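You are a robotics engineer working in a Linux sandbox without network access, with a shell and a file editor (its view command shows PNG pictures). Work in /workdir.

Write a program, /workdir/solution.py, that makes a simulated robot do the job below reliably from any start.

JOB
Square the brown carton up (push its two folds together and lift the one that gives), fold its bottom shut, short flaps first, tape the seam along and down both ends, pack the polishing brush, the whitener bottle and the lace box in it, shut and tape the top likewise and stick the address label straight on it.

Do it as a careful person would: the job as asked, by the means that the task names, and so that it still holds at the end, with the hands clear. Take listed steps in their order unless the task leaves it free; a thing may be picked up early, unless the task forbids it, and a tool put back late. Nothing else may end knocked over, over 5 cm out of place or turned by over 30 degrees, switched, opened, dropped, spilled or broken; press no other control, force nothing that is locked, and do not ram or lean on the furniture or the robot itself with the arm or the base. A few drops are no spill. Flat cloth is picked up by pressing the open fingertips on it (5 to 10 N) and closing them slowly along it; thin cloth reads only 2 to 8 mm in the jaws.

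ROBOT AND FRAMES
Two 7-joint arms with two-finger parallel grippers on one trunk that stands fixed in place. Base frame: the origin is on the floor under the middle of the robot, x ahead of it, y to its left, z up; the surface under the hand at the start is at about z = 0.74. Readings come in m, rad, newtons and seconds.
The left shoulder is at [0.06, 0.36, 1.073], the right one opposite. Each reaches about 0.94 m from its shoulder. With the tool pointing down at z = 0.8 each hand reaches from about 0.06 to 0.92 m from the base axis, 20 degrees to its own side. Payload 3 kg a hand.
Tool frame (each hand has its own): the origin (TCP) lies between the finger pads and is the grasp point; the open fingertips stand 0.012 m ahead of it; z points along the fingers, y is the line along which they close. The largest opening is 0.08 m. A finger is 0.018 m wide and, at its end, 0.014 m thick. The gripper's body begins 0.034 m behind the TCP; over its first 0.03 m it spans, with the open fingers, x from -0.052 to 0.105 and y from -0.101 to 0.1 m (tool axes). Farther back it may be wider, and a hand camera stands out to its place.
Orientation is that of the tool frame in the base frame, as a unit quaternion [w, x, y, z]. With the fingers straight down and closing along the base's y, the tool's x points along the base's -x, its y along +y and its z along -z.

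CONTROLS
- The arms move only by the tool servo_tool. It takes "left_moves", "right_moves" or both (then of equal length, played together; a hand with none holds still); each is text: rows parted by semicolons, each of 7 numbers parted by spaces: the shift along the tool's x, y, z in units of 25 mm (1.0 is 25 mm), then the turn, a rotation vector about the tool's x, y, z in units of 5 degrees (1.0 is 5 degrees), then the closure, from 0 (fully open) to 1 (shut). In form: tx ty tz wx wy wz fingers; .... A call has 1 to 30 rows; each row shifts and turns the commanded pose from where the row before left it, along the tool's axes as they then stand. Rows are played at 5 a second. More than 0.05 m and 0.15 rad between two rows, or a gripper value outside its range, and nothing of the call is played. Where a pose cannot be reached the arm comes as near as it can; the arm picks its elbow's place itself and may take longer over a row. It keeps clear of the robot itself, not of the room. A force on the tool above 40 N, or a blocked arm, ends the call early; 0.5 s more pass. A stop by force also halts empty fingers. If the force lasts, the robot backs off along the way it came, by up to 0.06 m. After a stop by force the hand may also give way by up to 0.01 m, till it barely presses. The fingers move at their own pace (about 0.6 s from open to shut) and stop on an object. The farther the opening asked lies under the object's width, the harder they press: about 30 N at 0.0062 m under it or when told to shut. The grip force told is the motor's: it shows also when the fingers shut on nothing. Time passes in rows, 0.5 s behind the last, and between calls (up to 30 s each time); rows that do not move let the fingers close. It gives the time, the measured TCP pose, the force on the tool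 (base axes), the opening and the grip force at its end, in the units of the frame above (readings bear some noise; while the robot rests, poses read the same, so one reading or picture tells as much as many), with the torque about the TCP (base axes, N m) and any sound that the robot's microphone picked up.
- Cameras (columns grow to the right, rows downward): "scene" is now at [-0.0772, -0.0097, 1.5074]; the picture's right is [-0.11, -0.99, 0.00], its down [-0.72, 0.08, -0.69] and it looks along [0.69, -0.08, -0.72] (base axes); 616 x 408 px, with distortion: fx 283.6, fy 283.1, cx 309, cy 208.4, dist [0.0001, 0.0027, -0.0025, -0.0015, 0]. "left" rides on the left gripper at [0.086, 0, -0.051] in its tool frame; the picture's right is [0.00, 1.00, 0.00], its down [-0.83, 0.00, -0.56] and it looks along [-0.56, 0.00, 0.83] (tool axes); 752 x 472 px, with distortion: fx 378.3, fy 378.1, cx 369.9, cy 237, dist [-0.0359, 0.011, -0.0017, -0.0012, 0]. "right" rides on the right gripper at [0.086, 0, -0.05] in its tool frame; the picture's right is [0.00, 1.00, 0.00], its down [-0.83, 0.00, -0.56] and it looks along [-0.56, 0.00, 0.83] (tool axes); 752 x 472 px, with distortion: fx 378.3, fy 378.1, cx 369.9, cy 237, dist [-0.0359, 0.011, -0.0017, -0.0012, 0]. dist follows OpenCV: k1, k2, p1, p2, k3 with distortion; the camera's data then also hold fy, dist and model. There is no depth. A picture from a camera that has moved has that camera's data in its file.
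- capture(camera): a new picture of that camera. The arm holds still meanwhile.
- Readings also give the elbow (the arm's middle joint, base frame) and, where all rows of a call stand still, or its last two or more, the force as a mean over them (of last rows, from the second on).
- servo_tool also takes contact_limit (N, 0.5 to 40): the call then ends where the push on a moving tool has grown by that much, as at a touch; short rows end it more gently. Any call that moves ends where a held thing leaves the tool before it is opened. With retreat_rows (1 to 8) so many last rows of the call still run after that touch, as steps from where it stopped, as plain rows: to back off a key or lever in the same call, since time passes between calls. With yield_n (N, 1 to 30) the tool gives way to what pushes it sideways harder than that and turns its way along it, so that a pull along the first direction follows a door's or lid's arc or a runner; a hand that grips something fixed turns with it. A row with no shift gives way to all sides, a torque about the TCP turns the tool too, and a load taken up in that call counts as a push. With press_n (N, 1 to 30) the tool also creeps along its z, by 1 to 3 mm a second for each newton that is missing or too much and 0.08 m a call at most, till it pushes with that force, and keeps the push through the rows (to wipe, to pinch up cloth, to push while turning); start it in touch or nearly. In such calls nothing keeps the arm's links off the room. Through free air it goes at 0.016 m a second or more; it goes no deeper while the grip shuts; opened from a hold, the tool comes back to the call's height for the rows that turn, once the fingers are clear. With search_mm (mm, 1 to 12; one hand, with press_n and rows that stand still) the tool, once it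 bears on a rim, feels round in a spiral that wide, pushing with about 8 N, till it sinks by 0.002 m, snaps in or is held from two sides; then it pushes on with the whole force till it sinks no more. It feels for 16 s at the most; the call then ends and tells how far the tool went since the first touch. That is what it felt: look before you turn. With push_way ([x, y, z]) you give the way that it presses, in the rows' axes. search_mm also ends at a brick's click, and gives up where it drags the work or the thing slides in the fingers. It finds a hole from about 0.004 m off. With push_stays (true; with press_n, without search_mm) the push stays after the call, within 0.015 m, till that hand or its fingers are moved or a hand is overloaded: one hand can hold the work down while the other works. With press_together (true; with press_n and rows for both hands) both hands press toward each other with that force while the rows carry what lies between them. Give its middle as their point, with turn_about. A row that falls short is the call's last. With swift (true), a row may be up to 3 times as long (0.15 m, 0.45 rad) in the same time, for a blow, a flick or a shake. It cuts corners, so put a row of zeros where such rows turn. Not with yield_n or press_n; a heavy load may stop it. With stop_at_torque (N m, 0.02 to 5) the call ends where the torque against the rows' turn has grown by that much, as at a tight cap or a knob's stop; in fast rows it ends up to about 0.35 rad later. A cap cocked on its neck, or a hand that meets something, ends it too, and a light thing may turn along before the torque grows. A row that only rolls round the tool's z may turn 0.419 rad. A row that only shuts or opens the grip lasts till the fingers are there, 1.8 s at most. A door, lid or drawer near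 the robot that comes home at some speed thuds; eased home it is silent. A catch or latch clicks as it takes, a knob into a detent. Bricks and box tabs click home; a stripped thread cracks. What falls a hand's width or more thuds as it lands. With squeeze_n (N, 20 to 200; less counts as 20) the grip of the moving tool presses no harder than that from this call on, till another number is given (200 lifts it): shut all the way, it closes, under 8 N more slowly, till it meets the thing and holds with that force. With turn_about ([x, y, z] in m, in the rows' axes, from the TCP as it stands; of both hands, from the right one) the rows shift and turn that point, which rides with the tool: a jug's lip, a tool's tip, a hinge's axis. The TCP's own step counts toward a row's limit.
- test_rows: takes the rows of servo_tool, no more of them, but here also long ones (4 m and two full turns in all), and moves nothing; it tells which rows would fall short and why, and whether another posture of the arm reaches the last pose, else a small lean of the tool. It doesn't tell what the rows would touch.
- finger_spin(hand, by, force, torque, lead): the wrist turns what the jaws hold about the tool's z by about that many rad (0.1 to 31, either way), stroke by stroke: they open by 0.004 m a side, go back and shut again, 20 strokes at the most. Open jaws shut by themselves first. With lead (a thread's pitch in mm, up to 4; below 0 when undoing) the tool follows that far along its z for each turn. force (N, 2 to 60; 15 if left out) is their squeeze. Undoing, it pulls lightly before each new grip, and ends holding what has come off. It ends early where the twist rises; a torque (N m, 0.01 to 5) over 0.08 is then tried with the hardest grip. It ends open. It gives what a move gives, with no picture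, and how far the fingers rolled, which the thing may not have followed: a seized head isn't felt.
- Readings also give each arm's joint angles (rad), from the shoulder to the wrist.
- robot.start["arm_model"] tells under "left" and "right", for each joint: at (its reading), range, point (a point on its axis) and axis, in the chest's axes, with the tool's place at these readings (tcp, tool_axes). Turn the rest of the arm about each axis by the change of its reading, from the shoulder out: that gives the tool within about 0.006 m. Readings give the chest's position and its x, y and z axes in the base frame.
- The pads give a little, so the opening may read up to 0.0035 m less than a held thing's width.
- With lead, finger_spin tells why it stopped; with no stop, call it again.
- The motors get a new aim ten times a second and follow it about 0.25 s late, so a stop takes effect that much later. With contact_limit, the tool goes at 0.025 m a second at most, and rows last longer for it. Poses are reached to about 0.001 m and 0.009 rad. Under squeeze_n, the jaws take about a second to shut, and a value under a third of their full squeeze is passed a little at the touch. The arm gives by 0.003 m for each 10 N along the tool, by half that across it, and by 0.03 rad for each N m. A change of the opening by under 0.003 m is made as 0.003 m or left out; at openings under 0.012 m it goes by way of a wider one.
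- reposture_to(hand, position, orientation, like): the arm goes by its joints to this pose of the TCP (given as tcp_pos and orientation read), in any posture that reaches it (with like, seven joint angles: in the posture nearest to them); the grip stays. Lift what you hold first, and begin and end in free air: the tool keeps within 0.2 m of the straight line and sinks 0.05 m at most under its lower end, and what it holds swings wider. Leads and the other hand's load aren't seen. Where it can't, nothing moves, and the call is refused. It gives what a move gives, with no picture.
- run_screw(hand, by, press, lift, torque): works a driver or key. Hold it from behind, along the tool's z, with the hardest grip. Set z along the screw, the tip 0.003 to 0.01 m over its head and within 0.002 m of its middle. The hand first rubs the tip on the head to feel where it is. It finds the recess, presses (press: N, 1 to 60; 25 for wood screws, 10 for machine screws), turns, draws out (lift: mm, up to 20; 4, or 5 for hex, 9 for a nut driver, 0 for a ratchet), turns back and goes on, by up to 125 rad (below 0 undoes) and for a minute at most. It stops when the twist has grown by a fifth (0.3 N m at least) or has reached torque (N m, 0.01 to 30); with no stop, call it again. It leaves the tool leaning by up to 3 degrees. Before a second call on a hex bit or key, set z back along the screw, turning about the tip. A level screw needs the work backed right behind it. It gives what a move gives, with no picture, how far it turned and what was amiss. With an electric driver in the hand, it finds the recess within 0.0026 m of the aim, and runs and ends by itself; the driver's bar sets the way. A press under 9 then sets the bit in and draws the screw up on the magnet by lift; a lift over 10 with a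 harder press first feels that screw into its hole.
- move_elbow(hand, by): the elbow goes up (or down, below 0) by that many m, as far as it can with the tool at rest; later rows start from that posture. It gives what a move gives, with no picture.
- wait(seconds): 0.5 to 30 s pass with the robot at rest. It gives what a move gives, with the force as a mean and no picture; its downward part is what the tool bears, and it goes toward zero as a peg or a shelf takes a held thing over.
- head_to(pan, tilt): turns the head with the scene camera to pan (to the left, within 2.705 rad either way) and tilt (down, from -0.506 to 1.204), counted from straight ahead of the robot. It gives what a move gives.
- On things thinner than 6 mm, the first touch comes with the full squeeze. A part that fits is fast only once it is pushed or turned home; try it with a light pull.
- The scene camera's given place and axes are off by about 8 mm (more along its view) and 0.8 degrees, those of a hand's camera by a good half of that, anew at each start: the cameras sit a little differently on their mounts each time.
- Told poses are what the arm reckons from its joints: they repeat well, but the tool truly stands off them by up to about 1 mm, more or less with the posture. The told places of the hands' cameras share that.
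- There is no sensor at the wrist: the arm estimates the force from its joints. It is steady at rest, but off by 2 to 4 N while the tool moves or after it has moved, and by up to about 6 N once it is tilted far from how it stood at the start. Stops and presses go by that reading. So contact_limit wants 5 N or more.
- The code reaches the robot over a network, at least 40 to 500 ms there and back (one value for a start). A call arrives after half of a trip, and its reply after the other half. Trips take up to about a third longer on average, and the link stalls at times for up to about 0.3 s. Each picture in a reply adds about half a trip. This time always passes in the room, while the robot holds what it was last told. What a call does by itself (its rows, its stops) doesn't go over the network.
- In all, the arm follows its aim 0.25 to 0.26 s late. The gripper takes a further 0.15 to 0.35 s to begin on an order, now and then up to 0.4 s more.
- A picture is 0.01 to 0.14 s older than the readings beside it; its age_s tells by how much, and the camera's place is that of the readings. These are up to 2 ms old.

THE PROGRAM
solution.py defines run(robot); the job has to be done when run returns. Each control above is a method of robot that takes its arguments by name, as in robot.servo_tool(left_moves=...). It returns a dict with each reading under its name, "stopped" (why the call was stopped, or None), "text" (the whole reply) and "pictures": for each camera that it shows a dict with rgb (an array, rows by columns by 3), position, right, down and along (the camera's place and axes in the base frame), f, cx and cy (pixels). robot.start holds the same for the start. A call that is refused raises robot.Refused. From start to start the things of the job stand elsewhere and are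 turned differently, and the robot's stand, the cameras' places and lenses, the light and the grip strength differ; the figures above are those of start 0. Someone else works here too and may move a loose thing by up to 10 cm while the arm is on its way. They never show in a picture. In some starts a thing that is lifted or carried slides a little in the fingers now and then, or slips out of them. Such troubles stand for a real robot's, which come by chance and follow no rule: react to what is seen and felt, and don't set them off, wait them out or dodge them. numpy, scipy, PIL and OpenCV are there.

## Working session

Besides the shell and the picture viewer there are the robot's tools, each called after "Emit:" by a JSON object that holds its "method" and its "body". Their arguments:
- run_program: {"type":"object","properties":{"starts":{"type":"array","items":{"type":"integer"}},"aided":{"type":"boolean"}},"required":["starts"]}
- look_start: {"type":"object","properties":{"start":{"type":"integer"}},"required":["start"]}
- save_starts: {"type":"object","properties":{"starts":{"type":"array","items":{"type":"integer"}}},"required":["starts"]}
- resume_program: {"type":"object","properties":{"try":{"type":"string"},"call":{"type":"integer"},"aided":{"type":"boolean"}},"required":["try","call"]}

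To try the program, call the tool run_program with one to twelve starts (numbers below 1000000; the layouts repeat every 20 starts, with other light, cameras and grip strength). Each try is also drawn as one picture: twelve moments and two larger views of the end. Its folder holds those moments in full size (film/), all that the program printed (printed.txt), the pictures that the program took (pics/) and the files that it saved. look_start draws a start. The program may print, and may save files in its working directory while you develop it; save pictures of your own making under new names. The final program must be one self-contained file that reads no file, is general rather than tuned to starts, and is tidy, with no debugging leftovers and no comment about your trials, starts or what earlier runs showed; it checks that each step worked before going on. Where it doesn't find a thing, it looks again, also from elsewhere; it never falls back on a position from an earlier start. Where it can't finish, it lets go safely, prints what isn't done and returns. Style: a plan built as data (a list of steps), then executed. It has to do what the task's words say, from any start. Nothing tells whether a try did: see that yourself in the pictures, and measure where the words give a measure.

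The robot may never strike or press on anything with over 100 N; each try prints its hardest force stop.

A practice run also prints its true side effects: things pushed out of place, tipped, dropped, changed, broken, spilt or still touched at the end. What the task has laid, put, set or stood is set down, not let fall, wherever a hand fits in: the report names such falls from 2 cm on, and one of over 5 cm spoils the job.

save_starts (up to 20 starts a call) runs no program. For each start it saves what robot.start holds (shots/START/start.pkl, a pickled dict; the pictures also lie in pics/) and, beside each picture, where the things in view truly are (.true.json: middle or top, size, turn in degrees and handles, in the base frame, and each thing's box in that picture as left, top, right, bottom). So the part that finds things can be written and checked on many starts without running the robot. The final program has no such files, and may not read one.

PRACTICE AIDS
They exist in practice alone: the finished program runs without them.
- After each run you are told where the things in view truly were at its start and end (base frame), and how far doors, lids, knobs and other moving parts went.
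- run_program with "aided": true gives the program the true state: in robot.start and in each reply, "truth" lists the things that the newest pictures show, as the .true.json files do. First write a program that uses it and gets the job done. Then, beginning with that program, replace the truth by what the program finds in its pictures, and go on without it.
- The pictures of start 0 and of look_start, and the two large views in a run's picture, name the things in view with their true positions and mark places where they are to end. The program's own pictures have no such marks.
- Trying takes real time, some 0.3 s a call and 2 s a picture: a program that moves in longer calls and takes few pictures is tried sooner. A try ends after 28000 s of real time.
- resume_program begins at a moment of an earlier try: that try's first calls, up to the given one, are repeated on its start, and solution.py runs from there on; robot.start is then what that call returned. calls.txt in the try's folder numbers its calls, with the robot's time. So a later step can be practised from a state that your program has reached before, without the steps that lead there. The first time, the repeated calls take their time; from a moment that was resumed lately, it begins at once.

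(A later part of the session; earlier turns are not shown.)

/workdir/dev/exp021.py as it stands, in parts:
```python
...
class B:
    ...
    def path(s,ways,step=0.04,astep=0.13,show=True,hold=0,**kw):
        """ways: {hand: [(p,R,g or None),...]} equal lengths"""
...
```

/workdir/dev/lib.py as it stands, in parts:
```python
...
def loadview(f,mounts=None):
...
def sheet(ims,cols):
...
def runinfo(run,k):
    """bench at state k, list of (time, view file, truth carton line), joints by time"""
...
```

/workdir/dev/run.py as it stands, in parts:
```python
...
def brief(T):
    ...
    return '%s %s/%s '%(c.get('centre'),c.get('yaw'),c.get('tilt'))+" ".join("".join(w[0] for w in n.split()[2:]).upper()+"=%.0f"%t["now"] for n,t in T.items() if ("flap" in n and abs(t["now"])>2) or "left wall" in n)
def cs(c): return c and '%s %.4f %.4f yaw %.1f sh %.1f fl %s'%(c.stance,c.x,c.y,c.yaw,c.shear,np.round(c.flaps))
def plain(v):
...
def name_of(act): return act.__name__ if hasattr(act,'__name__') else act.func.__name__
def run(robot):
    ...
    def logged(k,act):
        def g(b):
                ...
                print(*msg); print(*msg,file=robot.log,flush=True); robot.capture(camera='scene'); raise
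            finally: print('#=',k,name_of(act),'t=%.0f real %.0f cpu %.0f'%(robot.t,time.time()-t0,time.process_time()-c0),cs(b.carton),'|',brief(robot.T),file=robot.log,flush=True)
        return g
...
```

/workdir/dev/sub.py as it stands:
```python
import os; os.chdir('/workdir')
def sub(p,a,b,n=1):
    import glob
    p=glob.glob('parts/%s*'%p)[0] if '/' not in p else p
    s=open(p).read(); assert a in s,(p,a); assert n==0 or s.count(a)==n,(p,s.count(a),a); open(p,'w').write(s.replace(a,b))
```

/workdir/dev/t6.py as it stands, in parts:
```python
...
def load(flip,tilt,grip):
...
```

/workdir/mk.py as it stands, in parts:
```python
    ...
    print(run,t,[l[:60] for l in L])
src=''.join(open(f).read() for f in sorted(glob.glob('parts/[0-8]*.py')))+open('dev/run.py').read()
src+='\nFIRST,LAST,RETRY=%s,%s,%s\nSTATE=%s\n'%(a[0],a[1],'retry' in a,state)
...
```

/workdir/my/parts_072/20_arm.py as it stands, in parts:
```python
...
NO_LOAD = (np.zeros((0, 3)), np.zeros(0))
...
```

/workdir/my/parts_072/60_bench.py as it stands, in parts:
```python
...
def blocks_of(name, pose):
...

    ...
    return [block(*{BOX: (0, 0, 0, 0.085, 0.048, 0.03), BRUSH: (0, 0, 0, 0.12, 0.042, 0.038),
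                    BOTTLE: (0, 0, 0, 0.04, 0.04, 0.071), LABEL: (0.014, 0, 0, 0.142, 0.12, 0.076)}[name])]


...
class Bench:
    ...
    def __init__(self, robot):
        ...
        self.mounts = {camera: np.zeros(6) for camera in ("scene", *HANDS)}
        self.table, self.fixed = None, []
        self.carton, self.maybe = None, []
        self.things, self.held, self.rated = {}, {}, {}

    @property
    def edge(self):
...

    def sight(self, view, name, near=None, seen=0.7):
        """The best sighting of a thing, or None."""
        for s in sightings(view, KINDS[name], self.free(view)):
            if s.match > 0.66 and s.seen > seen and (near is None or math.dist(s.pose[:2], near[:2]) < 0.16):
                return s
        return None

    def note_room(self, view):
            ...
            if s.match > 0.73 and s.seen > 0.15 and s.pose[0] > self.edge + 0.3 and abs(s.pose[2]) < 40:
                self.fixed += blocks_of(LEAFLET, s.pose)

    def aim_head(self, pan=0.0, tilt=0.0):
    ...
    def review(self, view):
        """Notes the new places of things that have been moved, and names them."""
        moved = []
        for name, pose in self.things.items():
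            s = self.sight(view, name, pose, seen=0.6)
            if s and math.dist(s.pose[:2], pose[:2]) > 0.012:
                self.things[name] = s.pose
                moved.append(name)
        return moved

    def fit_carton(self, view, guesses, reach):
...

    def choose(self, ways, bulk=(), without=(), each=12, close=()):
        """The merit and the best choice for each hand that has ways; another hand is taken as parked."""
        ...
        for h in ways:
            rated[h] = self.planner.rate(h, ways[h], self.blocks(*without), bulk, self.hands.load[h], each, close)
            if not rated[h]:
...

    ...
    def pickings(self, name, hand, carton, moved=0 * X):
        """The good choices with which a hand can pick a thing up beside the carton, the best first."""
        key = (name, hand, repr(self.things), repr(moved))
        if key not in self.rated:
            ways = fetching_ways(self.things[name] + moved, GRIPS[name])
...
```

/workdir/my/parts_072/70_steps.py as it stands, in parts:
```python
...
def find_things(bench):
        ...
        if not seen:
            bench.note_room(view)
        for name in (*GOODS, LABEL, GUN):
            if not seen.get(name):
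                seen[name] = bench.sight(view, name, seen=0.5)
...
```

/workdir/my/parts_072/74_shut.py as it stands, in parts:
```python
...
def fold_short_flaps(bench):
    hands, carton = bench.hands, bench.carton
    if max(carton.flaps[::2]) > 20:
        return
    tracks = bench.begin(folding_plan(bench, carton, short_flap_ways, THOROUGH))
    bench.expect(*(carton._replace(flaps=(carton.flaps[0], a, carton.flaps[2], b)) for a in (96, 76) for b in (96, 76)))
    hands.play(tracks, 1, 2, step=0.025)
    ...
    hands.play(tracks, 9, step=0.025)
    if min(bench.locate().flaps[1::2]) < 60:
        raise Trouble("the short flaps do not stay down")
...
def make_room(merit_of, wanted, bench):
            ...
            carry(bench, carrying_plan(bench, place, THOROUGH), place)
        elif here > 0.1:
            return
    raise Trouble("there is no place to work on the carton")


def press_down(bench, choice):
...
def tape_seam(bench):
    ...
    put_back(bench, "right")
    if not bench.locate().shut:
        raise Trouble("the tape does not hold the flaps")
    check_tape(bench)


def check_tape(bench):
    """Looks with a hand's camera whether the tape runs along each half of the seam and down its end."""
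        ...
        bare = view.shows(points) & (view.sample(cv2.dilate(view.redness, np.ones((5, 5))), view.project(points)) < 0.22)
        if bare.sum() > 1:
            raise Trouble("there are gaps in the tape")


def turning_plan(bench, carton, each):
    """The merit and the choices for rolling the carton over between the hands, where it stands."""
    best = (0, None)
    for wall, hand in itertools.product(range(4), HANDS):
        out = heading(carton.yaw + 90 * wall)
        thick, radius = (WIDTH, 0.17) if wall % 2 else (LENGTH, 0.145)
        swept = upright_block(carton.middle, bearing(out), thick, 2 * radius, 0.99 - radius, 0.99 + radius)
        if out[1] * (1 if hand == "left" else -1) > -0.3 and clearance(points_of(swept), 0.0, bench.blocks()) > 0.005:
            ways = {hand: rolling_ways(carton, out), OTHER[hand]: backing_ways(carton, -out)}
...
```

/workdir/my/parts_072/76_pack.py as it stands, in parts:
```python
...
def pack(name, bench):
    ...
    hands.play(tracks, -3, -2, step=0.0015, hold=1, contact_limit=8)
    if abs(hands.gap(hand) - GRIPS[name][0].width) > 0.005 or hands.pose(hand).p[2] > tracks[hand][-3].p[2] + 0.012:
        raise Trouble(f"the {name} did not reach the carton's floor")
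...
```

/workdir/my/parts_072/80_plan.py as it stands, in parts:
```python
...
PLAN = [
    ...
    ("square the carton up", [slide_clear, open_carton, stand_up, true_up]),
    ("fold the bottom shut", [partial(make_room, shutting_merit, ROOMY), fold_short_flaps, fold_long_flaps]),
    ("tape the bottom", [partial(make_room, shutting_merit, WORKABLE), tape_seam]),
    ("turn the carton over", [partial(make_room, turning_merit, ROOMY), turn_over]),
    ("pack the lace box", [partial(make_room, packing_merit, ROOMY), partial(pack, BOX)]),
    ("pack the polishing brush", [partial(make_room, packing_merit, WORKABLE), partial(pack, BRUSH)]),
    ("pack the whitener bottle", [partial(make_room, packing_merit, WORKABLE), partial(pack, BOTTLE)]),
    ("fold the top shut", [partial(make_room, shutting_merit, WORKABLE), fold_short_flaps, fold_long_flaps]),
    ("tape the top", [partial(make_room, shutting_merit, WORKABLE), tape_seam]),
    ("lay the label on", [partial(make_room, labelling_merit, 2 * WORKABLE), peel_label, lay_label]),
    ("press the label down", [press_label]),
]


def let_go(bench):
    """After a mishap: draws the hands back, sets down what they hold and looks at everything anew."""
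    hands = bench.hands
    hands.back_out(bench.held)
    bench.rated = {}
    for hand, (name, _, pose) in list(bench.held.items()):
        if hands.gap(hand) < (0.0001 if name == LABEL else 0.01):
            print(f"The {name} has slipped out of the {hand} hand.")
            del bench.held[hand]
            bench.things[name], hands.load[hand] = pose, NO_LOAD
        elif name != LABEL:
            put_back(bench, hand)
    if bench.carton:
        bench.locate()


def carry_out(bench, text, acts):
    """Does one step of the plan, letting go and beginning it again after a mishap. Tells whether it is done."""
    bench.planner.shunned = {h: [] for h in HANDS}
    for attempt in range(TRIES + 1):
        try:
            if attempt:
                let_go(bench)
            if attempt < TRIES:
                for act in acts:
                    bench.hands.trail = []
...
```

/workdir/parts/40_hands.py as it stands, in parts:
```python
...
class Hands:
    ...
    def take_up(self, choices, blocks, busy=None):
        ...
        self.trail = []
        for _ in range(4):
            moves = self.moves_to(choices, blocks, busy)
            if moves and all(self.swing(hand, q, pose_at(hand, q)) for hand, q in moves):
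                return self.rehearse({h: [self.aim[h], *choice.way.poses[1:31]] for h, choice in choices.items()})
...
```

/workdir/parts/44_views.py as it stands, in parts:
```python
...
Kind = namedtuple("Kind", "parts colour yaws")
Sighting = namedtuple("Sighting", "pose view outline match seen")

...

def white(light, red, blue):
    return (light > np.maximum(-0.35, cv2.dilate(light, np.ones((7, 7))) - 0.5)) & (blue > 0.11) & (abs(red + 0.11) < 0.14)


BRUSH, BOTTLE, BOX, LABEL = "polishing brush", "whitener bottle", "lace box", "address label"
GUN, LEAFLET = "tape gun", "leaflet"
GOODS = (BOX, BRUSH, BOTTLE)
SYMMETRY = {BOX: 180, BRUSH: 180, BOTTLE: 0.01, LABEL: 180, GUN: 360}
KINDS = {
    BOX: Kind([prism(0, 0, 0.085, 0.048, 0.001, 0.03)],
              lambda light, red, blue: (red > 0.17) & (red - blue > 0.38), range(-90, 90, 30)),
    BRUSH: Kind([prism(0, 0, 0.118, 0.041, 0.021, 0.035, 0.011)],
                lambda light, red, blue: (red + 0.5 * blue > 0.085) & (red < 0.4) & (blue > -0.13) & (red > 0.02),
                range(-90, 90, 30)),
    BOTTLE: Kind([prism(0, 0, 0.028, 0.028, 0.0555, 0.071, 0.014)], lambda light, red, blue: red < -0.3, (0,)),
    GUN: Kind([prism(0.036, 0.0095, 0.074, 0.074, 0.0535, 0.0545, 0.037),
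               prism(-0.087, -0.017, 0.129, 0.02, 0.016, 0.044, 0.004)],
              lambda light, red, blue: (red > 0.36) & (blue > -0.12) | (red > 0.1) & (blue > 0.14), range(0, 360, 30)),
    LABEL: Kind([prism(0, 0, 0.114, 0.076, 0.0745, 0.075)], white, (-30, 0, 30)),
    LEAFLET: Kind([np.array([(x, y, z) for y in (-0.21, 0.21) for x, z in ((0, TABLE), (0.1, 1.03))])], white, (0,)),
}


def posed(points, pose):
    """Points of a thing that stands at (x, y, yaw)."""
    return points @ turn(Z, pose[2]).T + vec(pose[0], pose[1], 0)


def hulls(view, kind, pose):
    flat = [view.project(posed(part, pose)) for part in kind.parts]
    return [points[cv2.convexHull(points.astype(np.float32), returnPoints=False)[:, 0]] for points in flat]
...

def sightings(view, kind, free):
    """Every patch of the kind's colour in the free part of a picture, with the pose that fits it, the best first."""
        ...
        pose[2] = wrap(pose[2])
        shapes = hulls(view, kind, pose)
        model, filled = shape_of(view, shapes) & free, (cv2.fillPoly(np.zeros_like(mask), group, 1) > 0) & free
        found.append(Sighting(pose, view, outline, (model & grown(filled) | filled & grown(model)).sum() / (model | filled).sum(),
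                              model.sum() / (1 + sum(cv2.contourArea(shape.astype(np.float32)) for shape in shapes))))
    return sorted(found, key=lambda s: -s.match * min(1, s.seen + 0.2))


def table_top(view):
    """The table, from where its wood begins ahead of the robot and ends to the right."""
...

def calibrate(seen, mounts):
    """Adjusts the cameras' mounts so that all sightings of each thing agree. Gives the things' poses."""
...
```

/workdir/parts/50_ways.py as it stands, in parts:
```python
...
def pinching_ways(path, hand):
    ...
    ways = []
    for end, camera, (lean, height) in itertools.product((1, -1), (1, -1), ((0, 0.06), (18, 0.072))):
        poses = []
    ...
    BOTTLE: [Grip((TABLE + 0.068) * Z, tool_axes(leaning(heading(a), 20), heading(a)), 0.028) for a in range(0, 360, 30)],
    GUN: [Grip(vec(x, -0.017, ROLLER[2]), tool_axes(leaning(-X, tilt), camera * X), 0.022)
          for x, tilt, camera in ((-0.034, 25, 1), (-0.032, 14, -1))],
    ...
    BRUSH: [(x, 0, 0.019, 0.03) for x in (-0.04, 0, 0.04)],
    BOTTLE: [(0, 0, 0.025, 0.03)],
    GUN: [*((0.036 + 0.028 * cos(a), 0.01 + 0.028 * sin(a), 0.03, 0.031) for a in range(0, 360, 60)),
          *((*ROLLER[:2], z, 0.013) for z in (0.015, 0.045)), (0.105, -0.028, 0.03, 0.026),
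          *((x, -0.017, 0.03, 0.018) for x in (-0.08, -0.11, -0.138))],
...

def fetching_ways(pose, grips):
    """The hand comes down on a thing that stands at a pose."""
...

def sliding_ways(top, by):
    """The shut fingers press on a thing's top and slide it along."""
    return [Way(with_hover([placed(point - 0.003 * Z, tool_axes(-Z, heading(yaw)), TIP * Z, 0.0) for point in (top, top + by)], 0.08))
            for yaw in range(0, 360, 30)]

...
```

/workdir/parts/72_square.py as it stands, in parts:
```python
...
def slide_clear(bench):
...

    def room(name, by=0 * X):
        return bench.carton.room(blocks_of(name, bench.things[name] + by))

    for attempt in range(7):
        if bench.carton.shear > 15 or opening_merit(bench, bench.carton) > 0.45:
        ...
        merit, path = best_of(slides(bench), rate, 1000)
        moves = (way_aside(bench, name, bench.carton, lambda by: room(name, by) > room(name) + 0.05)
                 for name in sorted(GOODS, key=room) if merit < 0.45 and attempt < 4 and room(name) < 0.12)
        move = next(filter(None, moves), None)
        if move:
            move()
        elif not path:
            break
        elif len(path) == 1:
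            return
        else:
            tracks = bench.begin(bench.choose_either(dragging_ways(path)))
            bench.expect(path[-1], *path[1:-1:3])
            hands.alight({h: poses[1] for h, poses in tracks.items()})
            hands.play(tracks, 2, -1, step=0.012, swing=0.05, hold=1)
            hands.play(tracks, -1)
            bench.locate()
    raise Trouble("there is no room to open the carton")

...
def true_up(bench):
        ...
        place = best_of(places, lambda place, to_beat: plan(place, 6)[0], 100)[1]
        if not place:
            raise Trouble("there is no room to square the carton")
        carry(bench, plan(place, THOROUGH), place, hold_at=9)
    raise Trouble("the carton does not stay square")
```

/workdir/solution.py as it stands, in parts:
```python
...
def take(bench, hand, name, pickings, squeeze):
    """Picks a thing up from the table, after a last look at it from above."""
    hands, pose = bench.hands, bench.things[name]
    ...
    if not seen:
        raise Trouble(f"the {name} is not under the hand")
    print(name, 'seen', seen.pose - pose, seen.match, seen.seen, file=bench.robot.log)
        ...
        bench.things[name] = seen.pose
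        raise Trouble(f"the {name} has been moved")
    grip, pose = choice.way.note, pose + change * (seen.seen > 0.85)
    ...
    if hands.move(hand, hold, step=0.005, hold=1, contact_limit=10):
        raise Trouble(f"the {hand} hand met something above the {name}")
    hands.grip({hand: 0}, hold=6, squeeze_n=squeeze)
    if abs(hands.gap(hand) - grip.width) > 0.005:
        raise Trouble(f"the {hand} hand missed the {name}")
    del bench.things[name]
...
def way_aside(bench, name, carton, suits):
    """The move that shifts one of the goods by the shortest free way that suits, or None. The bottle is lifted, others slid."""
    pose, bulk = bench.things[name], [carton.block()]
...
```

```bash
cd /workdir && python3 - <<'EOF'
exec(open('/workdir/dev/sub.py').read())
sub('50','((0, 0.06), (18, 0.072))','((0, 0.06), (16, 0.071))')
# ---- kinds
sub('44','''def white(light, red, blue):
    return (light > np.maximum(-0.35, cv2.dilate(light, np.ones((7, 7))) - 0.5)) & (blue > 0.11) & (abs(red + 0.11) < 0.14)

''','''def white(light, red, blue):
    return (light > np.maximum(-0.35, cv2.dilate(light, np.ones((7, 7))) - 0.5)) & (blue > 0.11) & (abs(red + 0.11) < 0.14)


def orange(light, red, blue):
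    return (red > 0.17) & (red - blue > 0.38)


def brown(light, red, blue):
    return (red + 0.5 * blue > 0.085) & (red < 0.4) & (blue > -0.13) & (red > 0.02)


def teal(light, red, blue):
    return red < -0.3

''')
s=open('parts/44_views.py').read()
a=s.index('BRUSH, BOTTLE, BOX, LABEL ='); b=s.index('def posed(')
s=s[:a]+'''BRUSH, BOTTLE, BOX, LABEL = "polishing brush", "whitener bottle", "lace box", "address label"
GUN, LEAFLET, FALLEN = "tape gun", "leaflet", "fallen bottle"
GOODS = (BOX, BRUSH, BOTTLE)
SYMMETRY = {BOX: 180, BRUSH: 180, BOTTLE: 0.01, LABEL: 180, GUN: 360, FALLEN: 360}
HALF_TURN, FULL_TURN = range(-90, 90, 30), range(0, 360, 30)
FALLEN_CAP = vec(0.028, 0, TABLE + 0.021)
KINDS = {
    BOX: Kind([prism(0, 0, 0.085, 0.048, 0.001, 0.03)], orange, HALF_TURN),
    BRUSH: Kind([prism(0, 0, 0.118, 0.041, 0.021, 0.035, 0.011)], brown, HALF_TURN),
    BOTTLE: Kind([prism(0, 0, 0.028, 0.028, 0.0555, 0.071, 0.014)], teal, (0,)),
    GUN: Kind([prism(0.036, 0.0095, 0.074, 0.074, 0.0535, 0.0545, 0.037),
               prism(-0.087, -0.017, 0.129, 0.02, 0.016, 0.044, 0.004)],
              lambda light, red, blue: (red > 0.36) & (blue > -0.12) | (red > 0.1) & (blue > 0.14), FULL_TURN),
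    LABEL: Kind([prism(0, 0, 0.114, 0.076, 0.0745, 0.075)], white, (-30, 0, 30)),
    LEAFLET: Kind([np.array([(x, y, z) for y in (-0.21, 0.21) for x, z in ((0, TABLE), (0.1, 1.03))])], white, (0,)),
    FALLEN: Kind([np.array([(x, r * cos(a), FALLEN_CAP[2] + r * sin(a)) for a in FULL_TURN
                            for x, r in ((-0.0355, 0.02), (0.008, 0.02), (0.0355, 0.014))])],
                 lambda *colour: white(*colour) | teal(*colour), FULL_TURN),
}
ON_ITS_SIDE = {
    BOX: Kind([prism(0, 0, 0.085, 0.03, 0.001, 0.048)], orange, HALF_TURN),
    BRUSH: Kind([prism(0, 0, 0.118, 0.037, 0.002, 0.038, 0.008)], lambda *colour: brown(*colour) | (colour[0] < -1.2), HALF_TURN),
}


'''+s[b:]
a=s.index('def table_top('); b=s.index('def calibrate(')
s=s[:a]+'''def bare_wood(view, xs, ys):
    """For a grid of points at the table's height, whether they show bare wood and whether they show at all."""
    grid = np.stack(np.broadcast_arrays(xs[:, None], ys, TABLE), -1)
    light, red, blue = np.moveaxis(view.sample(view.colour, view.project(grid)), 2, 0)
    shown = view.shows(grid)
    return (light > -0.45) & (np.abs(red) < 0.12) & (np.abs(blue) < 0.1) & shown, shown


def table_top(view):
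    """The table, from where its wood begins ahead of the robot and ends to the right."""
    xs, ys = np.arange(0.1, 1.3, 0.004), np.arange(0.3, -1.4, -0.01)
    wood, shown = bare_wood(view, xs, ys)
    ahead = ys > -0.45
    rows = np.flatnonzero(wood[:, ahead].sum(1) > 0.5 * np.maximum(shown[:, ahead].sum(1), 20))
    if not len(rows):
        raise Trouble("the table is not to be seen")
    front = xs[rows[0]]
    deep = (xs > front + 0.25) & (xs < front + 0.6)
    right = ys[np.flatnonzero(wood[deep].sum(0) > 0.3 * np.maximum(shown[deep].sum(0), 10))[-1]]
    return upright_block((front + 0.34, right + 1.0), 0, 0.68, 2.0, TABLE - 0.04, TABLE)


def other_work(view, edge, beyond):
    """A low block over whatever covers the table to the left of the job's things."""
    xs, ys = edge + np.arange(0.05, 0.35, 0.005), beyond + np.arange(0.07, 0.5, 0.003)
    wood, shown = bare_wood(view, xs, ys)
    covered = np.flatnonzero(wood.sum(0) < 0.5 * np.maximum(shown.sum(0), 10))
    return upright_block((edge + 0.22, ys[covered.min(initial=len(ys) - 1)] + 0.39), 0, 0.4, 0.8, TABLE, TABLE + 0.03)


'''+s[b:]
open('parts/44_views.py','w').write(s)
sub('44','''Sighting = namedtuple("Sighting", "pose view outline match seen")''','''Sighting = namedtuple("Sighting", "pose view outline patch match seen")''')
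sub('44','''        shapes = hulls(view, kind, pose)
        model, filled = shape_of(view, shapes) & free, (cv2.fillPoly(np.zeros_like(mask), group, 1) > 0) & free
        found.append(Sighting(pose, view, outline, (model & grown(filled) | filled & grown(model)).sum() / (model | filled).sum(),
                              model.sum() / (1 + sum(cv2.contourArea(shape.astype(np.float32)) for shape in shapes))))
''','''        filled = (cv2.fillPoly(np.zeros_like(mask), group, 1) > 0) & free
        found.append(Sighting(pose, view, outline, filled, *agreement(view, kind, pose, filled, free)))
''')
sub('44','''def sightings(view''','''def agreement(view, kind, pose, patch, free):
    """How well a thing at a pose matches a patch of the picture, and how much of it would be in sight."""
    shapes = hulls(view, kind, pose)
    model = shape_of(view, shapes) & free
    return ((model & grown(patch) | patch & grown(model)).sum() / (1 + (model | patch).sum()),
            model.sum() / (1 + sum(cv2.contourArea(shape.astype(np.float32)) for shape in shapes)))


def sightings(view''')
# ---- ways
sub('50','''    GUN: [Grip(vec(x, -0.017''','''    FALLEN: [Grip(FALLEN_CAP + 0.002 * X, tool_axes(leaning(X, lean), camera * X), 0.028) for lean, camera in ((42, -1), (18, 1))],
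    GUN: [Grip(vec(x, -0.017''')
sub('50','''    BOTTLE: [(0, 0, 0.025, 0.03)],
''','''    BOTTLE: [(0, 0, 0.025, 0.03)],
    FALLEN: [(-0.012, 0, 0.021, 0.03)],
''')
sub('50','''def fetching_ways(''','''def stood_up(grip):
    """A grip on the fallen bottle, as a grip on the standing one."""
    tip = turn(Y, -90)
    return Grip(tip @ (grip.point - FALLEN_CAP) + (TABLE + 0.0635) * Z, tip @ grip.axes, grip.width)


def fetching_ways(''')
sub('50','''def sliding_ways(''','''def gazing_ways(target):
    """The hand's camera looks straight down on a point."""
    return [Way([placed(vec(*target[:2], TABLE + 0.42), tool_axes(leaning(heading(a), -25), heading(a)), CAMERA, OPEN)])
            for a in FULL_TURN]


def sliding_ways(''')
# ---- bench
sub('60','''BOTTLE: (0, 0, 0, 0.04, 0.04, 0.071), LABEL: (0.014, 0, 0, 0.142, 0.12, 0.076)}[name])]''',
'''BOTTLE: (0, 0, 0, 0.04, 0.04, 0.071), FALLEN: (0, 0, 0, 0.071, 0.042, 0.042),
                    LABEL: (0.014, 0, 0, 0.142, 0.12, 0.076)}[name])]''')
sub('60','''        self.table, self.fixed = None, []
''','''        self.table, self.fixed, self.leaflets = None, [], {}
''')
sub('60','''        self.things, self.held, self.rated = {}, {}, {}
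''','''        self.things, self.held, self.rated = {}, {}, {}
        self.lost, self.homes, self.on_side = {}, {}, []
''')
sub('60','''    def sight(self, view, name, near=None, seen=0.7):
        """The best sighting of a thing, or None."""
        for s in sightings(view, KINDS[name], self.free(view)):
            if s.match > 0.66 and s.seen > seen and (near is None or math.dist(s.pose[:2], near[:2]) < 0.16):
                return s
        return None
''','''    def kind(self, name):
        return (ON_ITS_SIDE if name in self.on_side else KINDS)[name]

    def sight(self, view, name, near=None, seen=0.7, kind=None):
        """The best sighting of a thing, or None. The fallen bottle's ends are told apart by its cap."""
        for s in sightings(view, kind or self.kind(name), self.free(view)):
            if s.match > 0.66 and s.seen > seen and (near is None or math.dist(s.pose[:2], near[:2]) < 0.16):
                for pose in (s.pose, s.pose + 180 * Z):
                    if name != FALLEN or teal(*view.sample(view.colour, view.project(posed(FALLEN_CAP[None], pose)))[0]):
                        return s._replace(pose=pose)
        return None
''')
sub('60','''                self.fixed += blocks_of(LEAFLET, s.pose)
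''','''                self.leaflets[bool(s.pose[1] > 0.15)] = s.pose
        self.fixed += [block for pose in self.leaflets.values() for block in blocks_of(LEAFLET, pose)]
''')
sub('60','''        """Notes the new places of things that have been moved, and names them."""
        moved = []
        for name, pose in self.things.items():
            s = self.sight(view, name, pose, seen=0.6)
            if s and math.dist(s.pose[:2], pose[:2]) > 0.012:
                self.things[name] = s.pose
                moved.append(name)
        return moved
''','''        """Notes the new places of things that the picture no longer shows at their old ones, and names them."""
        moved = []
        for name, pose in self.things.items():
            s = self.sight(view, name, pose, seen=0.6)
            if s and math.dist(s.pose[:2], pose[:2]) > 0.012:
                if s.match > agreement(view, self.kind(name), pose, s.patch, self.free(view))[0] + 0.1:
                    self.things[name] = s.pose
                    moved.append(name)
        return moved

    def look_down(self, target):
        """A hand camera's view from straight above a point, or None."""
        rated = self.choose_either(gazing_ways(target), bulk=[self.carton.block()])
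        return rated[1] and self.view(*self.take_up(rated))
''')
sub('60','''    def choose(self, ways, bulk=(), without=(), each=12, close=()):''','''    def choose(self, ways, bulk=(), without=(), each=12, close=(), load=None):''')
sub('60','''bulk, self.hands.load[h], each, close)''','''bulk, load or self.hands.load[h], each, close)''')
sub('60','''        key = (name, hand, repr(self.things), repr(moved))
''','''        key = (name, hand, repr(self.things), repr(moved))
''')
sub('70','''    bench.note_room(view)
    between_y''','''    bench.note_room(view)
    bench.fixed.append(other_work(view, bench.edge, max(pose[1] for pose in bench.things.values())))
    between_y''')
EOF
cat > parts/71_handle.py <<'EOF'


def take(bench, hand, name, pickings, squeeze):
    """Picks a thing up from the table, after a last look at it from above."""
    hands, pose = bench.hands, bench.things[name]
    merit, choice = beside(pickings, *hands.parked_balls(OTHER[hand]))
    bench.begin((merit, choice and {hand: choice}))
    seen = bench.sight(bench.view(hand), name, pose, seen=0.3)
    if not seen:
        bench.lost[name] = bench.things.pop(name)
        raise Trouble(f"the {name} is not under the hand")
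    change = vec(*(seen.pose - pose)[:2], wrap(seen.pose[2] - pose[2], SYMMETRY[name]))
    if np.linalg.norm(change[:2]) > 0.008 or abs(change[2]) > 8:
        bench.things[name] = seen.pose
        raise Trouble(f"the {name} has been moved")
    grip, pose = choice.way.note, pose + change * (seen.seen > 0.85)
    hold = fetching_ways(pose, [grip])[0].poses[1]
    hands.move(hand, shifted(hold, 0.055 * Z), step=0.015)
    if hands.move(hand, hold, step=0.005, hold=1, contact_limit=10):
        raise Trouble(f"the {hand} hand met something above the {name}")
    hands.grip({hand: 0}, hold=6, squeeze_n=squeeze)
    if not (0.025 if name in bench.on_side else grip.width - 0.005) < hands.gap(hand) < grip.width + 0.005:
        raise Trouble(f"the {hand} hand missed the {name}")
    del bench.things[name]
    bench.held[hand], hands.load[hand] = (name, grip, pose), load_of(name, grip)
    hands.shift(hand, 0.11 * Z, step=0.015)


def setting_plan(bench, hand, name, grip, pose, wanted):
    """The choice and the spot for setting a thing down: the wanted one, where it was taken from, or near there."""
    others = bench.everything()
    for spot in (wanted, pose, *(pose + far * heading(way) for far in (0.03, 0.06) for way in range(0, 360, 60))):
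        covered = np.concatenate([points_of(block) for block in blocks_of(name, spot)])
        if spot is pose or spot[0] > bench.edge + 0.03 and clearance(covered, 0.0, others) > 0:
            ways = [way for yaw in (FULL_TURN if name == BOTTLE else (0,)) for way in fetching_ways(spot + yaw * Z, [grip])]
            rated = bench.choose({hand: ways}, [bench.carton.block()], each=THOROUGH, load=NO_LOAD)
            if rated[1]:
                return rated, spot
    return (0, None), None


def put_back(bench, hand, aside=None):
    """Sets what a hand holds down where it belongs, or aside from where it was taken."""
    hands = bench.hands
    name, grip, pose = bench.held[hand]
    rated, spot = setting_plan(bench, hand, name, grip, pose, bench.homes.get(name, pose) if aside is None else pose + aside)
    hover, hold = bench.take_up(rated)[hand]
    hands.alight({hand: hold._replace(gap=0)})
    hands.grip({hand: hold.gap})
    del bench.held[hand]
    bench.things[name], hands.load[hand] = spot, NO_LOAD
    hands.move(hand, hover, step=0.025)


def lift_aside(bench, hand, name, pickings, by):
    take(bench, hand, name, pickings, GENTLE)
    put_back(bench, hand, by)


def slide_aside(bench, rated):
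    hands = bench.hands
    (hand, poses), = bench.begin(rated).items()
    height = hands.feel_down(hand, poses[1], 0.022, 0.01) - 0.003
    hands.move(hand, *(shifted(pose, height * Z) for pose in poses[1:3]), step=0.003, hold=1)
    hands.move(hand, poses[3])
    bench.locate()


def way_aside(bench, name, carton, suits):
    """The move that shifts one of the goods by the shortest free way that suits, or None. The bottle is lifted, others slid."""
    pose, bulk = bench.things[name], [carton.block()]
    block, = blocks_of(name, pose)
    others = bench.blocks(name) + bulk
    needed = min(0.008, clearance(points_of(block), 0.0, others) - 0.001)
    shifts = sorted(itertools.product((0.03, 0.045, 0.06, 0.08, 0.11), FULL_TURN),
                    key=lambda shift: shift[0] * (1 + abs(sin(shift[1]))))
    for by in (far * heading(pose[2] + way) for far, way in shifts):
        swept = np.concatenate([points_of(block) + k * by for k in (0.3, 0.6, 1)])
        if clearance(swept, 0.0, others) < needed or pose[0] + by[0] < bench.edge + 0.045 or not suits(by):
            continue
        if name == BOTTLE:
            for hand in HANDS:
                grips = [choice.way.note for choice in bench.pickings(name, hand, carton, by)]
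                pickings = [c for c in bench.pickings(name, hand, carton) if any(c.way.note is grip for grip in grips)]
                if pickings:
                    return partial(lift_aside, bench, hand, name, pickings, by)
        else:
            rated = bench.choose_either(sliding_ways(block.centre + block.half * Z, by), bulk=bulk, without=[name])
            if rated[0] > 0.3:
                return partial(slide_aside, bench, rated)
    return None


def give_way(bench):
    """Moves the nearest of the goods that can be moved away from the carton. Tells whether there was one."""
    def room(name, by=0 * X):
        return bench.carton.room(blocks_of(name, bench.things[name] + by))

    for name in sorted(set(GOODS) & set(bench.things), key=room):
        move = room(name) < 0.12 and way_aside(bench, name, bench.carton, lambda by: room(name, by) > room(name) + 0.05)
        if move:
            move()
            return True
    return False


def find_again(bench, name):
    """Looks straight down where the head sees something like a lost thing, where it was lost, and all round the carton."""
    looks = [(name, KINDS[name])] + [(name, ON_ITS_SIDE[name])] * (name in ON_ITS_SIDE)
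    if name in (BOTTLE, FALLEN):
        looks = [(FALLEN, KINDS[FALLEN]), (BOTTLE, KINDS[BOTTLE])]
    view = bench.view()
    hints = [s.pose for s in (bench.sight(view, own, seen=0.3, kind=kind) for own, kind in looks) if s]
    around = [bench.carton.middle + 0.22 * heading(way) for way in range(0, 360, 60)]
    for target in (*hints, bench.lost[name], *around):
        view = bench.look_down(target)
        found = [(s.match + 0.1 * (own == FALLEN), own, kind, s.pose) for own, kind in looks
                 for s in [view and bench.sight(view, own, target, 0.85, kind)] if s and s.match > 0.78]
        if found:
            _, own, kind, bench.things[own] = max(found, key=lambda seen: seen[0])
            bench.on_side = [other for other in bench.on_side if other != name] + [name] * (kind is not KINDS[own])
            del bench.lost[name]
            return


def stand_bottle_up(bench):
    """Takes the fallen bottle by its cap and sets it down with the hand tipped by a quarter turn."""
    pose = bench.things[FALLEN]
    for hand, grip in itertools.product(HANDS, GRIPS[FALLEN]):
        pickings = [c for c in bench.pickings(FALLEN, hand, bench.carton) if c.way.note is grip]
        if pickings:
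            take(bench, hand, FALLEN, pickings, GENTLE)
            bench.held[hand] = BOTTLE, stood_up(grip), pose
            return put_back(bench, hand)
    raise Trouble("the fallen bottle is out of reach")
EOF
python3 - <<'EOF'
exec(open('/workdir/dev/sub.py').read())
sub('50','''placed(point - 0.003 * Z, tool_axes(-Z, heading(yaw)), TIP * Z, 0.0) for point in (top, top + by)], 0.08))
            for yaw in range(0, 360, 30)]''','''placed(point, tool_axes(-Z, heading(yaw)), TIP * Z, 0.0) for point in (top, top + by)], 0.08))
            for yaw in FULL_TURN]''')
sub('72','''    def room(name, by=0 * X):
        return bench.carton.room(blocks_of(name, bench.things[name] + by))

    for attempt in range(7):''','''    for attempt in range(7):''')
sub('72','''        moves = (way_aside(bench, name, bench.carton, lambda by: room(name, by) > room(name) + 0.05)
                 for name in sorted(GOODS, key=room) if merit < 0.45 and attempt < 4 and room(name) < 0.12)
        move = next(filter(None, moves), None)
        if move:
            move()
        elif not path:
            break
        elif len(path) == 1:
            return
        else:
            tracks = bench.begin(bench.choose_either(dragging_ways(path)))
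            bench.expect(path[-1], *path[1:-1:3])
            hands.alight({h: poses[1] for h, poses in tracks.items()})
            hands.play(tracks, 2, -1, step=0.012, swing=0.05, hold=1)
            hands.play(tracks, -1)
            bench.locate()
''','''        if merit < 0.45 and attempt < 4 and give_way(bench):
            continue
        if not path:
            break
        if len(path) == 1:
            return
        tracks = bench.begin(bench.choose_either(dragging_ways(path)))
        bench.expect(path[-1], *path[1:-1:3])
        hands.alight({h: poses[1] for h, poses in tracks.items()})
        hands.play(tracks, 2, -1, step=0.012, swing=0.05, hold=1)
        hands.play(tracks, -1)
        bench.locate()
''')
sub('72','''    for _ in range(4):
        carton = bench.carton
        if abs(carton.shear - 90) < 2.5:''','''    for _ in range(6):
        carton = bench.carton
        if abs(carton.shear - 90) < 2.5:''')
sub('72','''        if not place:
            raise Trouble("there is no room to square the carton")
        carry(bench, plan(place, THOROUGH), place, hold_at=9)
''','''        if place:
            carry(bench, plan(place, THOROUGH), place, hold_at=9)
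        elif not give_way(bench):
            raise Trouble("there is no room to square the carton")
''')
sub('74','''        elif here > 0.1:
            return
    raise''','''        elif here > 0.1:
            return
        elif not give_way(bench):
            break
    raise''')
sub('74','''    if max(carton.flaps[::2]) > 20:
        return
    tracks = bench.begin(folding_plan(bench, carton, short_flap_ways, THOROUGH))
    bench.expect(*(carton._replace(flaps=(carton.flaps[0], a, carton.flaps[2], b)) for a in (96, 76) for b in (96, 76)))''',
'''    if max(carton.flaps[::2]) > FOLDED:
        return
    tracks = bench.begin(folding_plan(bench, carton, short_flap_ways, THOROUGH))
    bench.expect(*(carton._replace(flaps=(carton.flaps[0], a, carton.flaps[2], b)) for a in (98, 78) for b in (98, 78)))''')
sub('74','''    if min(bench.locate().flaps[1::2]) < 60:''','''    if min(bench.locate().flaps[1::2]) < 80:''')
sub('74','''    hands, carton = bench.hands, bench.carton
    merit, choices = tape_plan(bench, carton, THOROUGH)
''','''    hands, carton = bench.hands, bench.carton
    if carton.shut and tape_is_whole(bench):
        return
    merit, choices = tape_plan(bench, carton, THOROUGH)
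''')
sub('74','''    if not bench.locate().shut:
        raise Trouble("the tape does not hold the flaps")
    check_tape(bench)


def check_tape(bench):''','''    if not (bench.locate().shut and tape_is_whole(bench)):
        raise Trouble("the tape does not hold the seam")


def tape_is_whole(bench):''')
sub('74','''< 0.22)
        if bare.sum() > 1:
            raise Trouble("there are gaps in the tape")
''','''< 0.22)
        if bare.sum() > 1:
            return False
    return True


def return_gun(bench):
    """Brings the tape gun back to where it lay before it slipped."""
    if GUN in bench.homes and np.linalg.norm((posed(ROLLER, bench.things[GUN]) - posed(ROLLER, bench.homes[GUN]))) > 0.02:
        take(bench, "right", GUN, bench.pickings(GUN, "right", bench.carton), FIRM)
        put_back(bench, "right")
''')
EOF
grep -n "gaps in the tape" -B22 runs/072_start27/log.txt | cut -c1-200 | grep -n "capture\|FAILED"
```

```text
16:234-449.8 capture {'camera': 'scene'} [0.354, -0.116, 0.876] -118.0/90 RBF=93 BBF=90 FBF=90 LBF=99
18:236-454.2 capture {'camera': 'right'} [0.354, -0.116, 0.876] -118.0/90 RBF=93 BBF=90 FBF=90 LBF=99
22:240-459.7 capture {'camera': 'left'} [0.354, -0.116, 0.876] -118.0/90 LBF=99 LW=88 FBF=90 BBF=90 RBF=93
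23:241:FAILED 3 tape_seam t=460 Trouble('there are gaps in the tape') ['tape_seam:1973', 'check_tape:1987']
```

```bash
cd /workdir && python3 - <<'EOF'
exec(open('/workdir/dev/sub.py').read())
s=open('parts/80_plan.py').read()
a=s.index('def let_go('); b=s.index('def carry_out(')
s=s[:a]+'''def let_go(bench):
    """After a mishap: draws the hands back, sets down what they hold and looks at everything anew."""
    hands = bench.hands
    stopped_at = {hand: hands.pose(hand).p for hand in HANDS}
    hands.back_out(bench.held)
    hands.wait(1)
    bench.rated = {}
    for hand, (name, _, pose) in list(bench.held.items()):
        if hands.gap(hand) < (0.0001 if name == LABEL else 0.01):
            print(f"The {name} has slipped out of the {hand} hand.")
            del bench.held[hand]
            bench.lost[name], hands.load[hand] = stopped_at[hand], NO_LOAD
            if name == GUN:
                bench.homes.setdefault(name, pose)
        elif name != LABEL:
            put_back(bench, hand)
    if bench.carton:
        bench.locate()
        for name in list(bench.lost):
            find_again(bench, name)
    if FALLEN in bench.things:
        stand_bottle_up(bench)


'''+s[b:]
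open('parts/80_plan.py','w').write(s)
sub('80','''    ("press the label down", [press_label]),
''','''    ("press the label down", [press_label]),
    ("put the tape gun back", [partial(need, GUN), return_gun]),
''')
sub('80','''[partial(make_room, shutting_merit, ROOMY), fold_short''','''[partial(need, GUN), partial(make_room, shutting_merit, ROOMY), fold_short''')
sub('80','''("tape the bottom", [''','''("tape the bottom", [partial(need, GUN), ''')
sub('80','''("tape the top", [''','''("tape the top", [partial(need, GUN), ''')
sub('80','''("pack the lace box", [''','''("pack the lace box", [partial(need, BOX), ''')
sub('80','''("pack the polishing brush", [''','''("pack the polishing brush", [partial(need, BRUSH), ''')
sub('80','''("pack the whitener bottle", [''','''("pack the whitener bottle", [partial(need, BOTTLE), ''')
sub('80','''("lay the label on", [''','''("lay the label on", [partial(need, LABEL), ''')
sub('71','''def stand_bottle_up(''','''def need(name, bench):
    if name in bench.lost or name == BOTTLE and FALLEN in bench.lost:
        raise Trouble(f"the {name} is not to be found")


def stand_bottle_up(''')
sub('76','''    if abs(hands.gap(hand) - GRIPS[name][0].width) > 0.005 or hands''','''    if hands.gap(hand) < 0.02 or hands''')
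sub('dev/run.py','''def cs(c)''','''def goods(T): return ' '.join('%s %s/%s/%s'%(n.split()[-1],t.get('centre'),t.get('yaw'),t.get('tilt',0)) for n,t in T.items() if n.split()[-1] in('box','brush','bottle','gun'))
def cs(c)''')
sub('dev/run.py','''cs(b.carton),'|',brief(robot.T),file=robot.log''','''cs(b.carton),'|',brief(robot.T),goods(robot.T) if name_of(act)=='pack' else '',file=robot.log''')
EOF
cat > dev/x40.py <<'EOF'

# drops each of the goods on its side once, to try the recovery; looks into the carton after each packing
_take=take; DROPPED=set()
def take(bench,hand,name,pickings,squeeze):
    _take(bench,hand,name,pickings,squeeze)
    if name in GOODS and name not in DROPPED:
        DROPPED.add(name); H=bench.hands; p=H.aim[hand]
        axis=p.R[:,1] if name==BOTTLE else p.R[:,0]
        for sg in (1,-1):
            q=Pose(p.p,turn(axis,sg*52)@p.R,0.0)
            if name==BOTTLE and q.R[2,0]<0: continue
            try: H.rehearse({hand:[p,q]}); break
            except Trouble: pass
        H.move(hand,q); H.grip({hand:0.08}); H.wait(1); H.move(hand,p); H.grip({hand:0.0},hold=5)
        raise Trouble('dropped on purpose')
_pack=pack
def pack2(name,bench):
    _pack(name,bench)
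    v=bench.look_down(bench.carton.middle); print('INSIDE',name,cs(bench.carton),goods(bench.robot.T),file=bench.robot.log)
pack2.__name__='pack'
for _,acts in PLAN:
    for i,a in enumerate(acts):
        if getattr(a,'func',None) is _pack: acts[i]=partial(pack2,*a.args)
EOF
sed -i 's/b=Bench(robot); vars(b).update(unplain(S\[.bench.\]));/b=Bench(robot); vars(b).update(unplain(S["bench"]));/' dev/run.py
./mk.py from 072_start27 5 9 retry dev/x40.py
```

```text
runs/072_start27 695.2 ['327 695.2 s reposture_to\n']
```

Emit:
{"method": "resume_program", "body": {"try": "072_start27", "call": 328, "aided": true}}

```text
start 27: the program ran to its end; ended at 979 s after 182 calls; force stops 0; side effects: wj laces was dropped, not set down; lace box was let fall 9 cm into its place; picture: runs/073_start27/film.png
truly, at the start (base frame, m): polishing brush middle [0.479, 0.145, 0.759], turned 65.0 degrees; brown carton inside top [0.364, -0.123, 0.828], turned -68.0 degrees; whitener bottle middle [0.589, -0.015, 0.775], turned -87.0 degrees; lace box middle [0.353, 0.158, 0.755], turned 115.0 degrees; address label middle [0.619, 0.15, 0.815], turned -65.0 degrees; label feeder middle [0.642, 0.161, 0.777], turned -65.0 degrees; leaflet middle [0.837, -0.228, 0.873], turned -92.0 degrees; brown carton back top flap middle [0.557, -0.227, 0.752], turned to 0.0 degrees (shut 90.0, open 0.0); steel rod middle [0.505, 0.402, 0.762], turned 0.0 degrees; brown carton left top flap middle [0.475, -0.039, 0.749], turned to 0.0 degrees (shut 90.0, open 0.0); brown carton back wall middle [0.47, -0.263, 0.752], turned to 178.0 degrees (shut 90.0, open 0.0); brown carton front top flap middle [0.492, -0.07, 0.742], turned to 0.0 degrees (shut 90.0, open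 0.0); steel rod middle [0.505, 0.436, 0.762], turned 0.0 degrees; steel rod middle [0.505, 0.47, 0.762], turned 0.0 degrees; brown carton left wall middle [0.392, -0.074, 0.749], turned to 2.0 degrees (shut 90.0, open 0.0); brown carton back bottom flap middle [0.384, -0.299, 0.752], turned to 0.0 degrees (shut 90.0, open 0.0)
truly, at the end (base frame, m): brown carton middle [0.387, -0.141, 0.792], turned 48.0 degrees; polishing brush middle [0.479, 0.145, 0.759], turned 65.0 degrees; brown carton inside top [0.452, -0.199, 0.748], turned 48.0 degrees; whitener bottle middle [0.591, -0.014, 0.775], turned -87.0 degrees; lace box middle [0.368, 0.161, 0.755], turned 106.0 degrees; address label middle [0.619, 0.15, 0.815], turned -65.0 degrees; brown carton back top flap middle [0.52, -0.253, 0.886], turned to 0.1 degrees (shut 90.0, open 0.0); brown carton left top flap middle [0.371, -0.288, 0.882], turned to -1.2 degrees (shut 90.0, open 0.0); brown carton back wall middle [0.52, -0.253, 0.792], turned to 92.0 degrees (shut 90.0, open 0.0); brown carton right top flap middle [0.535, -0.106, 0.882], turned to -0.1 degrees (shut 90.0, open 0.0); brown carton front top flap middle [0.387, -0.141, 0.886], turned to -0.1 degrees (shut 90.0, open 0.0); brown carton left wall middle [0.372, -0.288, 0.792], turned to 88.0 degrees (shut 90.0, open 0.0); brown carton back bottom flap middle [0.488, -0.224, 0.742], turned to 90.3 degrees (shut 90.0, open 0.0); brown carton right wall middle [0.535, -0.107, 0.792], turned to 88.0 degrees (shut 90.0, open 0.0); red tape gun middle [0.555, -0.535, 0.769], turned 5.0 degrees; brown carton left bottom flap middle [0.4, -0.255, 0.75], turned to 95.5 degrees (shut 90.0, open 0.0)
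truly, parts that move: brown carton back top flap turns from 90 (shut) to 0 (open) degrees: 0 at the start, 0 to 3.5 on the way, 0.1 at the end; brown carton left top flap turns from 90 (shut) to 0 (open) degrees: 0 at the start, -2 to 0 on the way, -1.2 at the end; brown carton back wall turns from 90 (shut) to 0 (open) degrees: 178 at the start, 46 to 178 on the way, 92 at the end; brown carton front top flap turns from 90 (shut) to 0 (open) degrees: 0 at the start, -1 to 2.6 on the way, -0.1 at the end; brown carton left wall turns from 90 (shut) to 0 (open) degrees: 2 at the start, 2 to 134 on the way, 88 at the end; brown carton back bottom flap turns from 90 (shut) to 0 (open) degrees: 0 at the start, -7.5 to 90.4 on the way, 90.3 at the end; brown carton left bottom flap turns from 90 (shut) to 0 (open) degrees: 0 at the start, -0.4 to 163.5 on the way, 95.5 at the end; brown carton front bottom flap turns from 90 (shut) to 0 (open) degrees: 0 at the start, -1.5 to 90.5 on the way, 90.4 at the end
FAILED 5 pack t=757 Trouble('dropped on purpose') ['pack2:2494', 'pack:2240', 'take:2491']
Trouble while trying to pack the lace box: dropped on purpose
The lace box has slipped out of the left hand.
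FAILED 5 need t=807 Trouble('the lace box is not to be found') ['need:1792']
Trouble while trying to pack the lace box: the lace box is not to be found
FAILED 5 need t=848 Trouble('the lace box is not to be found') ['need:1792']
Trouble while trying to pack the lace box: the lace box is not to be found
FAILED 5 need t=893 Trouble('the lace box is not to be found') ['need:1792']
Trouble while trying to pack the lace box: the lace box is not to be found
FAILED 5 need t=940 Trouble('the lace box is not to be found') ['need:1792']
Trouble while trying to pack the lace box: the lace box is not to be found
GAVE UP at 5 pack the lace box
```

```bash
cd /workdir && python3 - <<'EOF'
exec(open('/workdir/dev/lib.py').read())
b,V,J=runinfo('072_start27',5); ims=[]
for f in sorted(glob.glob('/workdir/runs/073_start27/view*.pkl'))[2:14]:
    v=loadview(f); 
    o=[(round(s.match,2),round(s.seen,2),s.pose.round(3)) for k in (KINDS[BOX],ON_ITS_SIDE[BOX]) for s in sightings(v,k,b.free(v))[:1]]
    print(f[-7:-4],v.name,o)
    im=v.rgb.copy(); im[~b.free(v)]//=2; ims.append(cv2.resize(im,(376,236)))
sheet(ims,4)
EOF
```

```text
003 scene [(np.float64(0.97), np.float64(0.54), array([  0.354,   0.157, -64.018])), (np.float64(0.98), np.float64(0.57), array([  0.345,   0.153, -64.034]))]
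004 left [(np.float64(0.98), np.float64(1.01), array([  0.355,   0.156, -65.337])), (np.float64(0.67), np.float64(1.02), array([  0.36 ,   0.159, -64.626]))]
005 scene [(np.float64(0.99), np.float64(1.06), array([  0.37 ,   0.16 , -75.169])), (np.float64(0.99), np.float64(1.08), array([  0.364,   0.158, -73.532]))]
006 scene [(np.float64(0.99), np.float64(1.06), array([  0.37 ,   0.16 , -75.111])), (np.float64(0.99), np.float64(1.08), array([  0.364,   0.158, -73.625]))]
007 left [(np.float64(0.25), np.float64(1.02), array([  0.37 ,   0.162, -74.456])), (np.float64(0.24), np.float64(1.04), array([  0.367,   0.229, -90.416]))]
008 left [(np.float64(0.26), np.float64(1.03), array([  0.369,   0.226, -99.438])), (np.float64(0.38), np.float64(1.03), array([ 0.344,  0.182, 16.809]))]
009 left [(np.float64(0.72), np.float64(1.03), array([  0.37 ,   0.161, -74.685])), (np.float64(0.72), np.float64(1.04), array([  0.369,   0.172, -52.663]))]
010 right [(np.float64(0.93), np.float64(0.66), array([  0.62 ,  -0.521, -58.432])), (np.float64(0.89), np.float64(0.68), array([  0.628,  -0.516, -58.432]))]
011 right [(np.float64(0.97), np.float64(0.79), array([  0.369,   0.163, -74.01 ])), (np.float64(0.9), np.float64(0.74), array([  0.37 ,   0.166, -74.462]))]
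012 right [(np.float64(1.0), np.float64(1.02), array([  0.371,   0.163, -74.41 ])), (np.float64(0.8), np.float64(1.03), array([  0.37 ,   0.162, -66.009]))]
013 left [(np.float64(1.0), np.float64(1.02), array([  0.371,   0.163, -74.831])), (np.float64(0.88), np.float64(1.03), array([  0.368,   0.152, -72.612]))]
014 right [(np.float64(0.5), np.float64(1.03), array([ 0.467, -0.565, 27.769])), (np.float64(0.58), np.float64(1.04), array([ 0.461, -0.551,  4.133]))]
```

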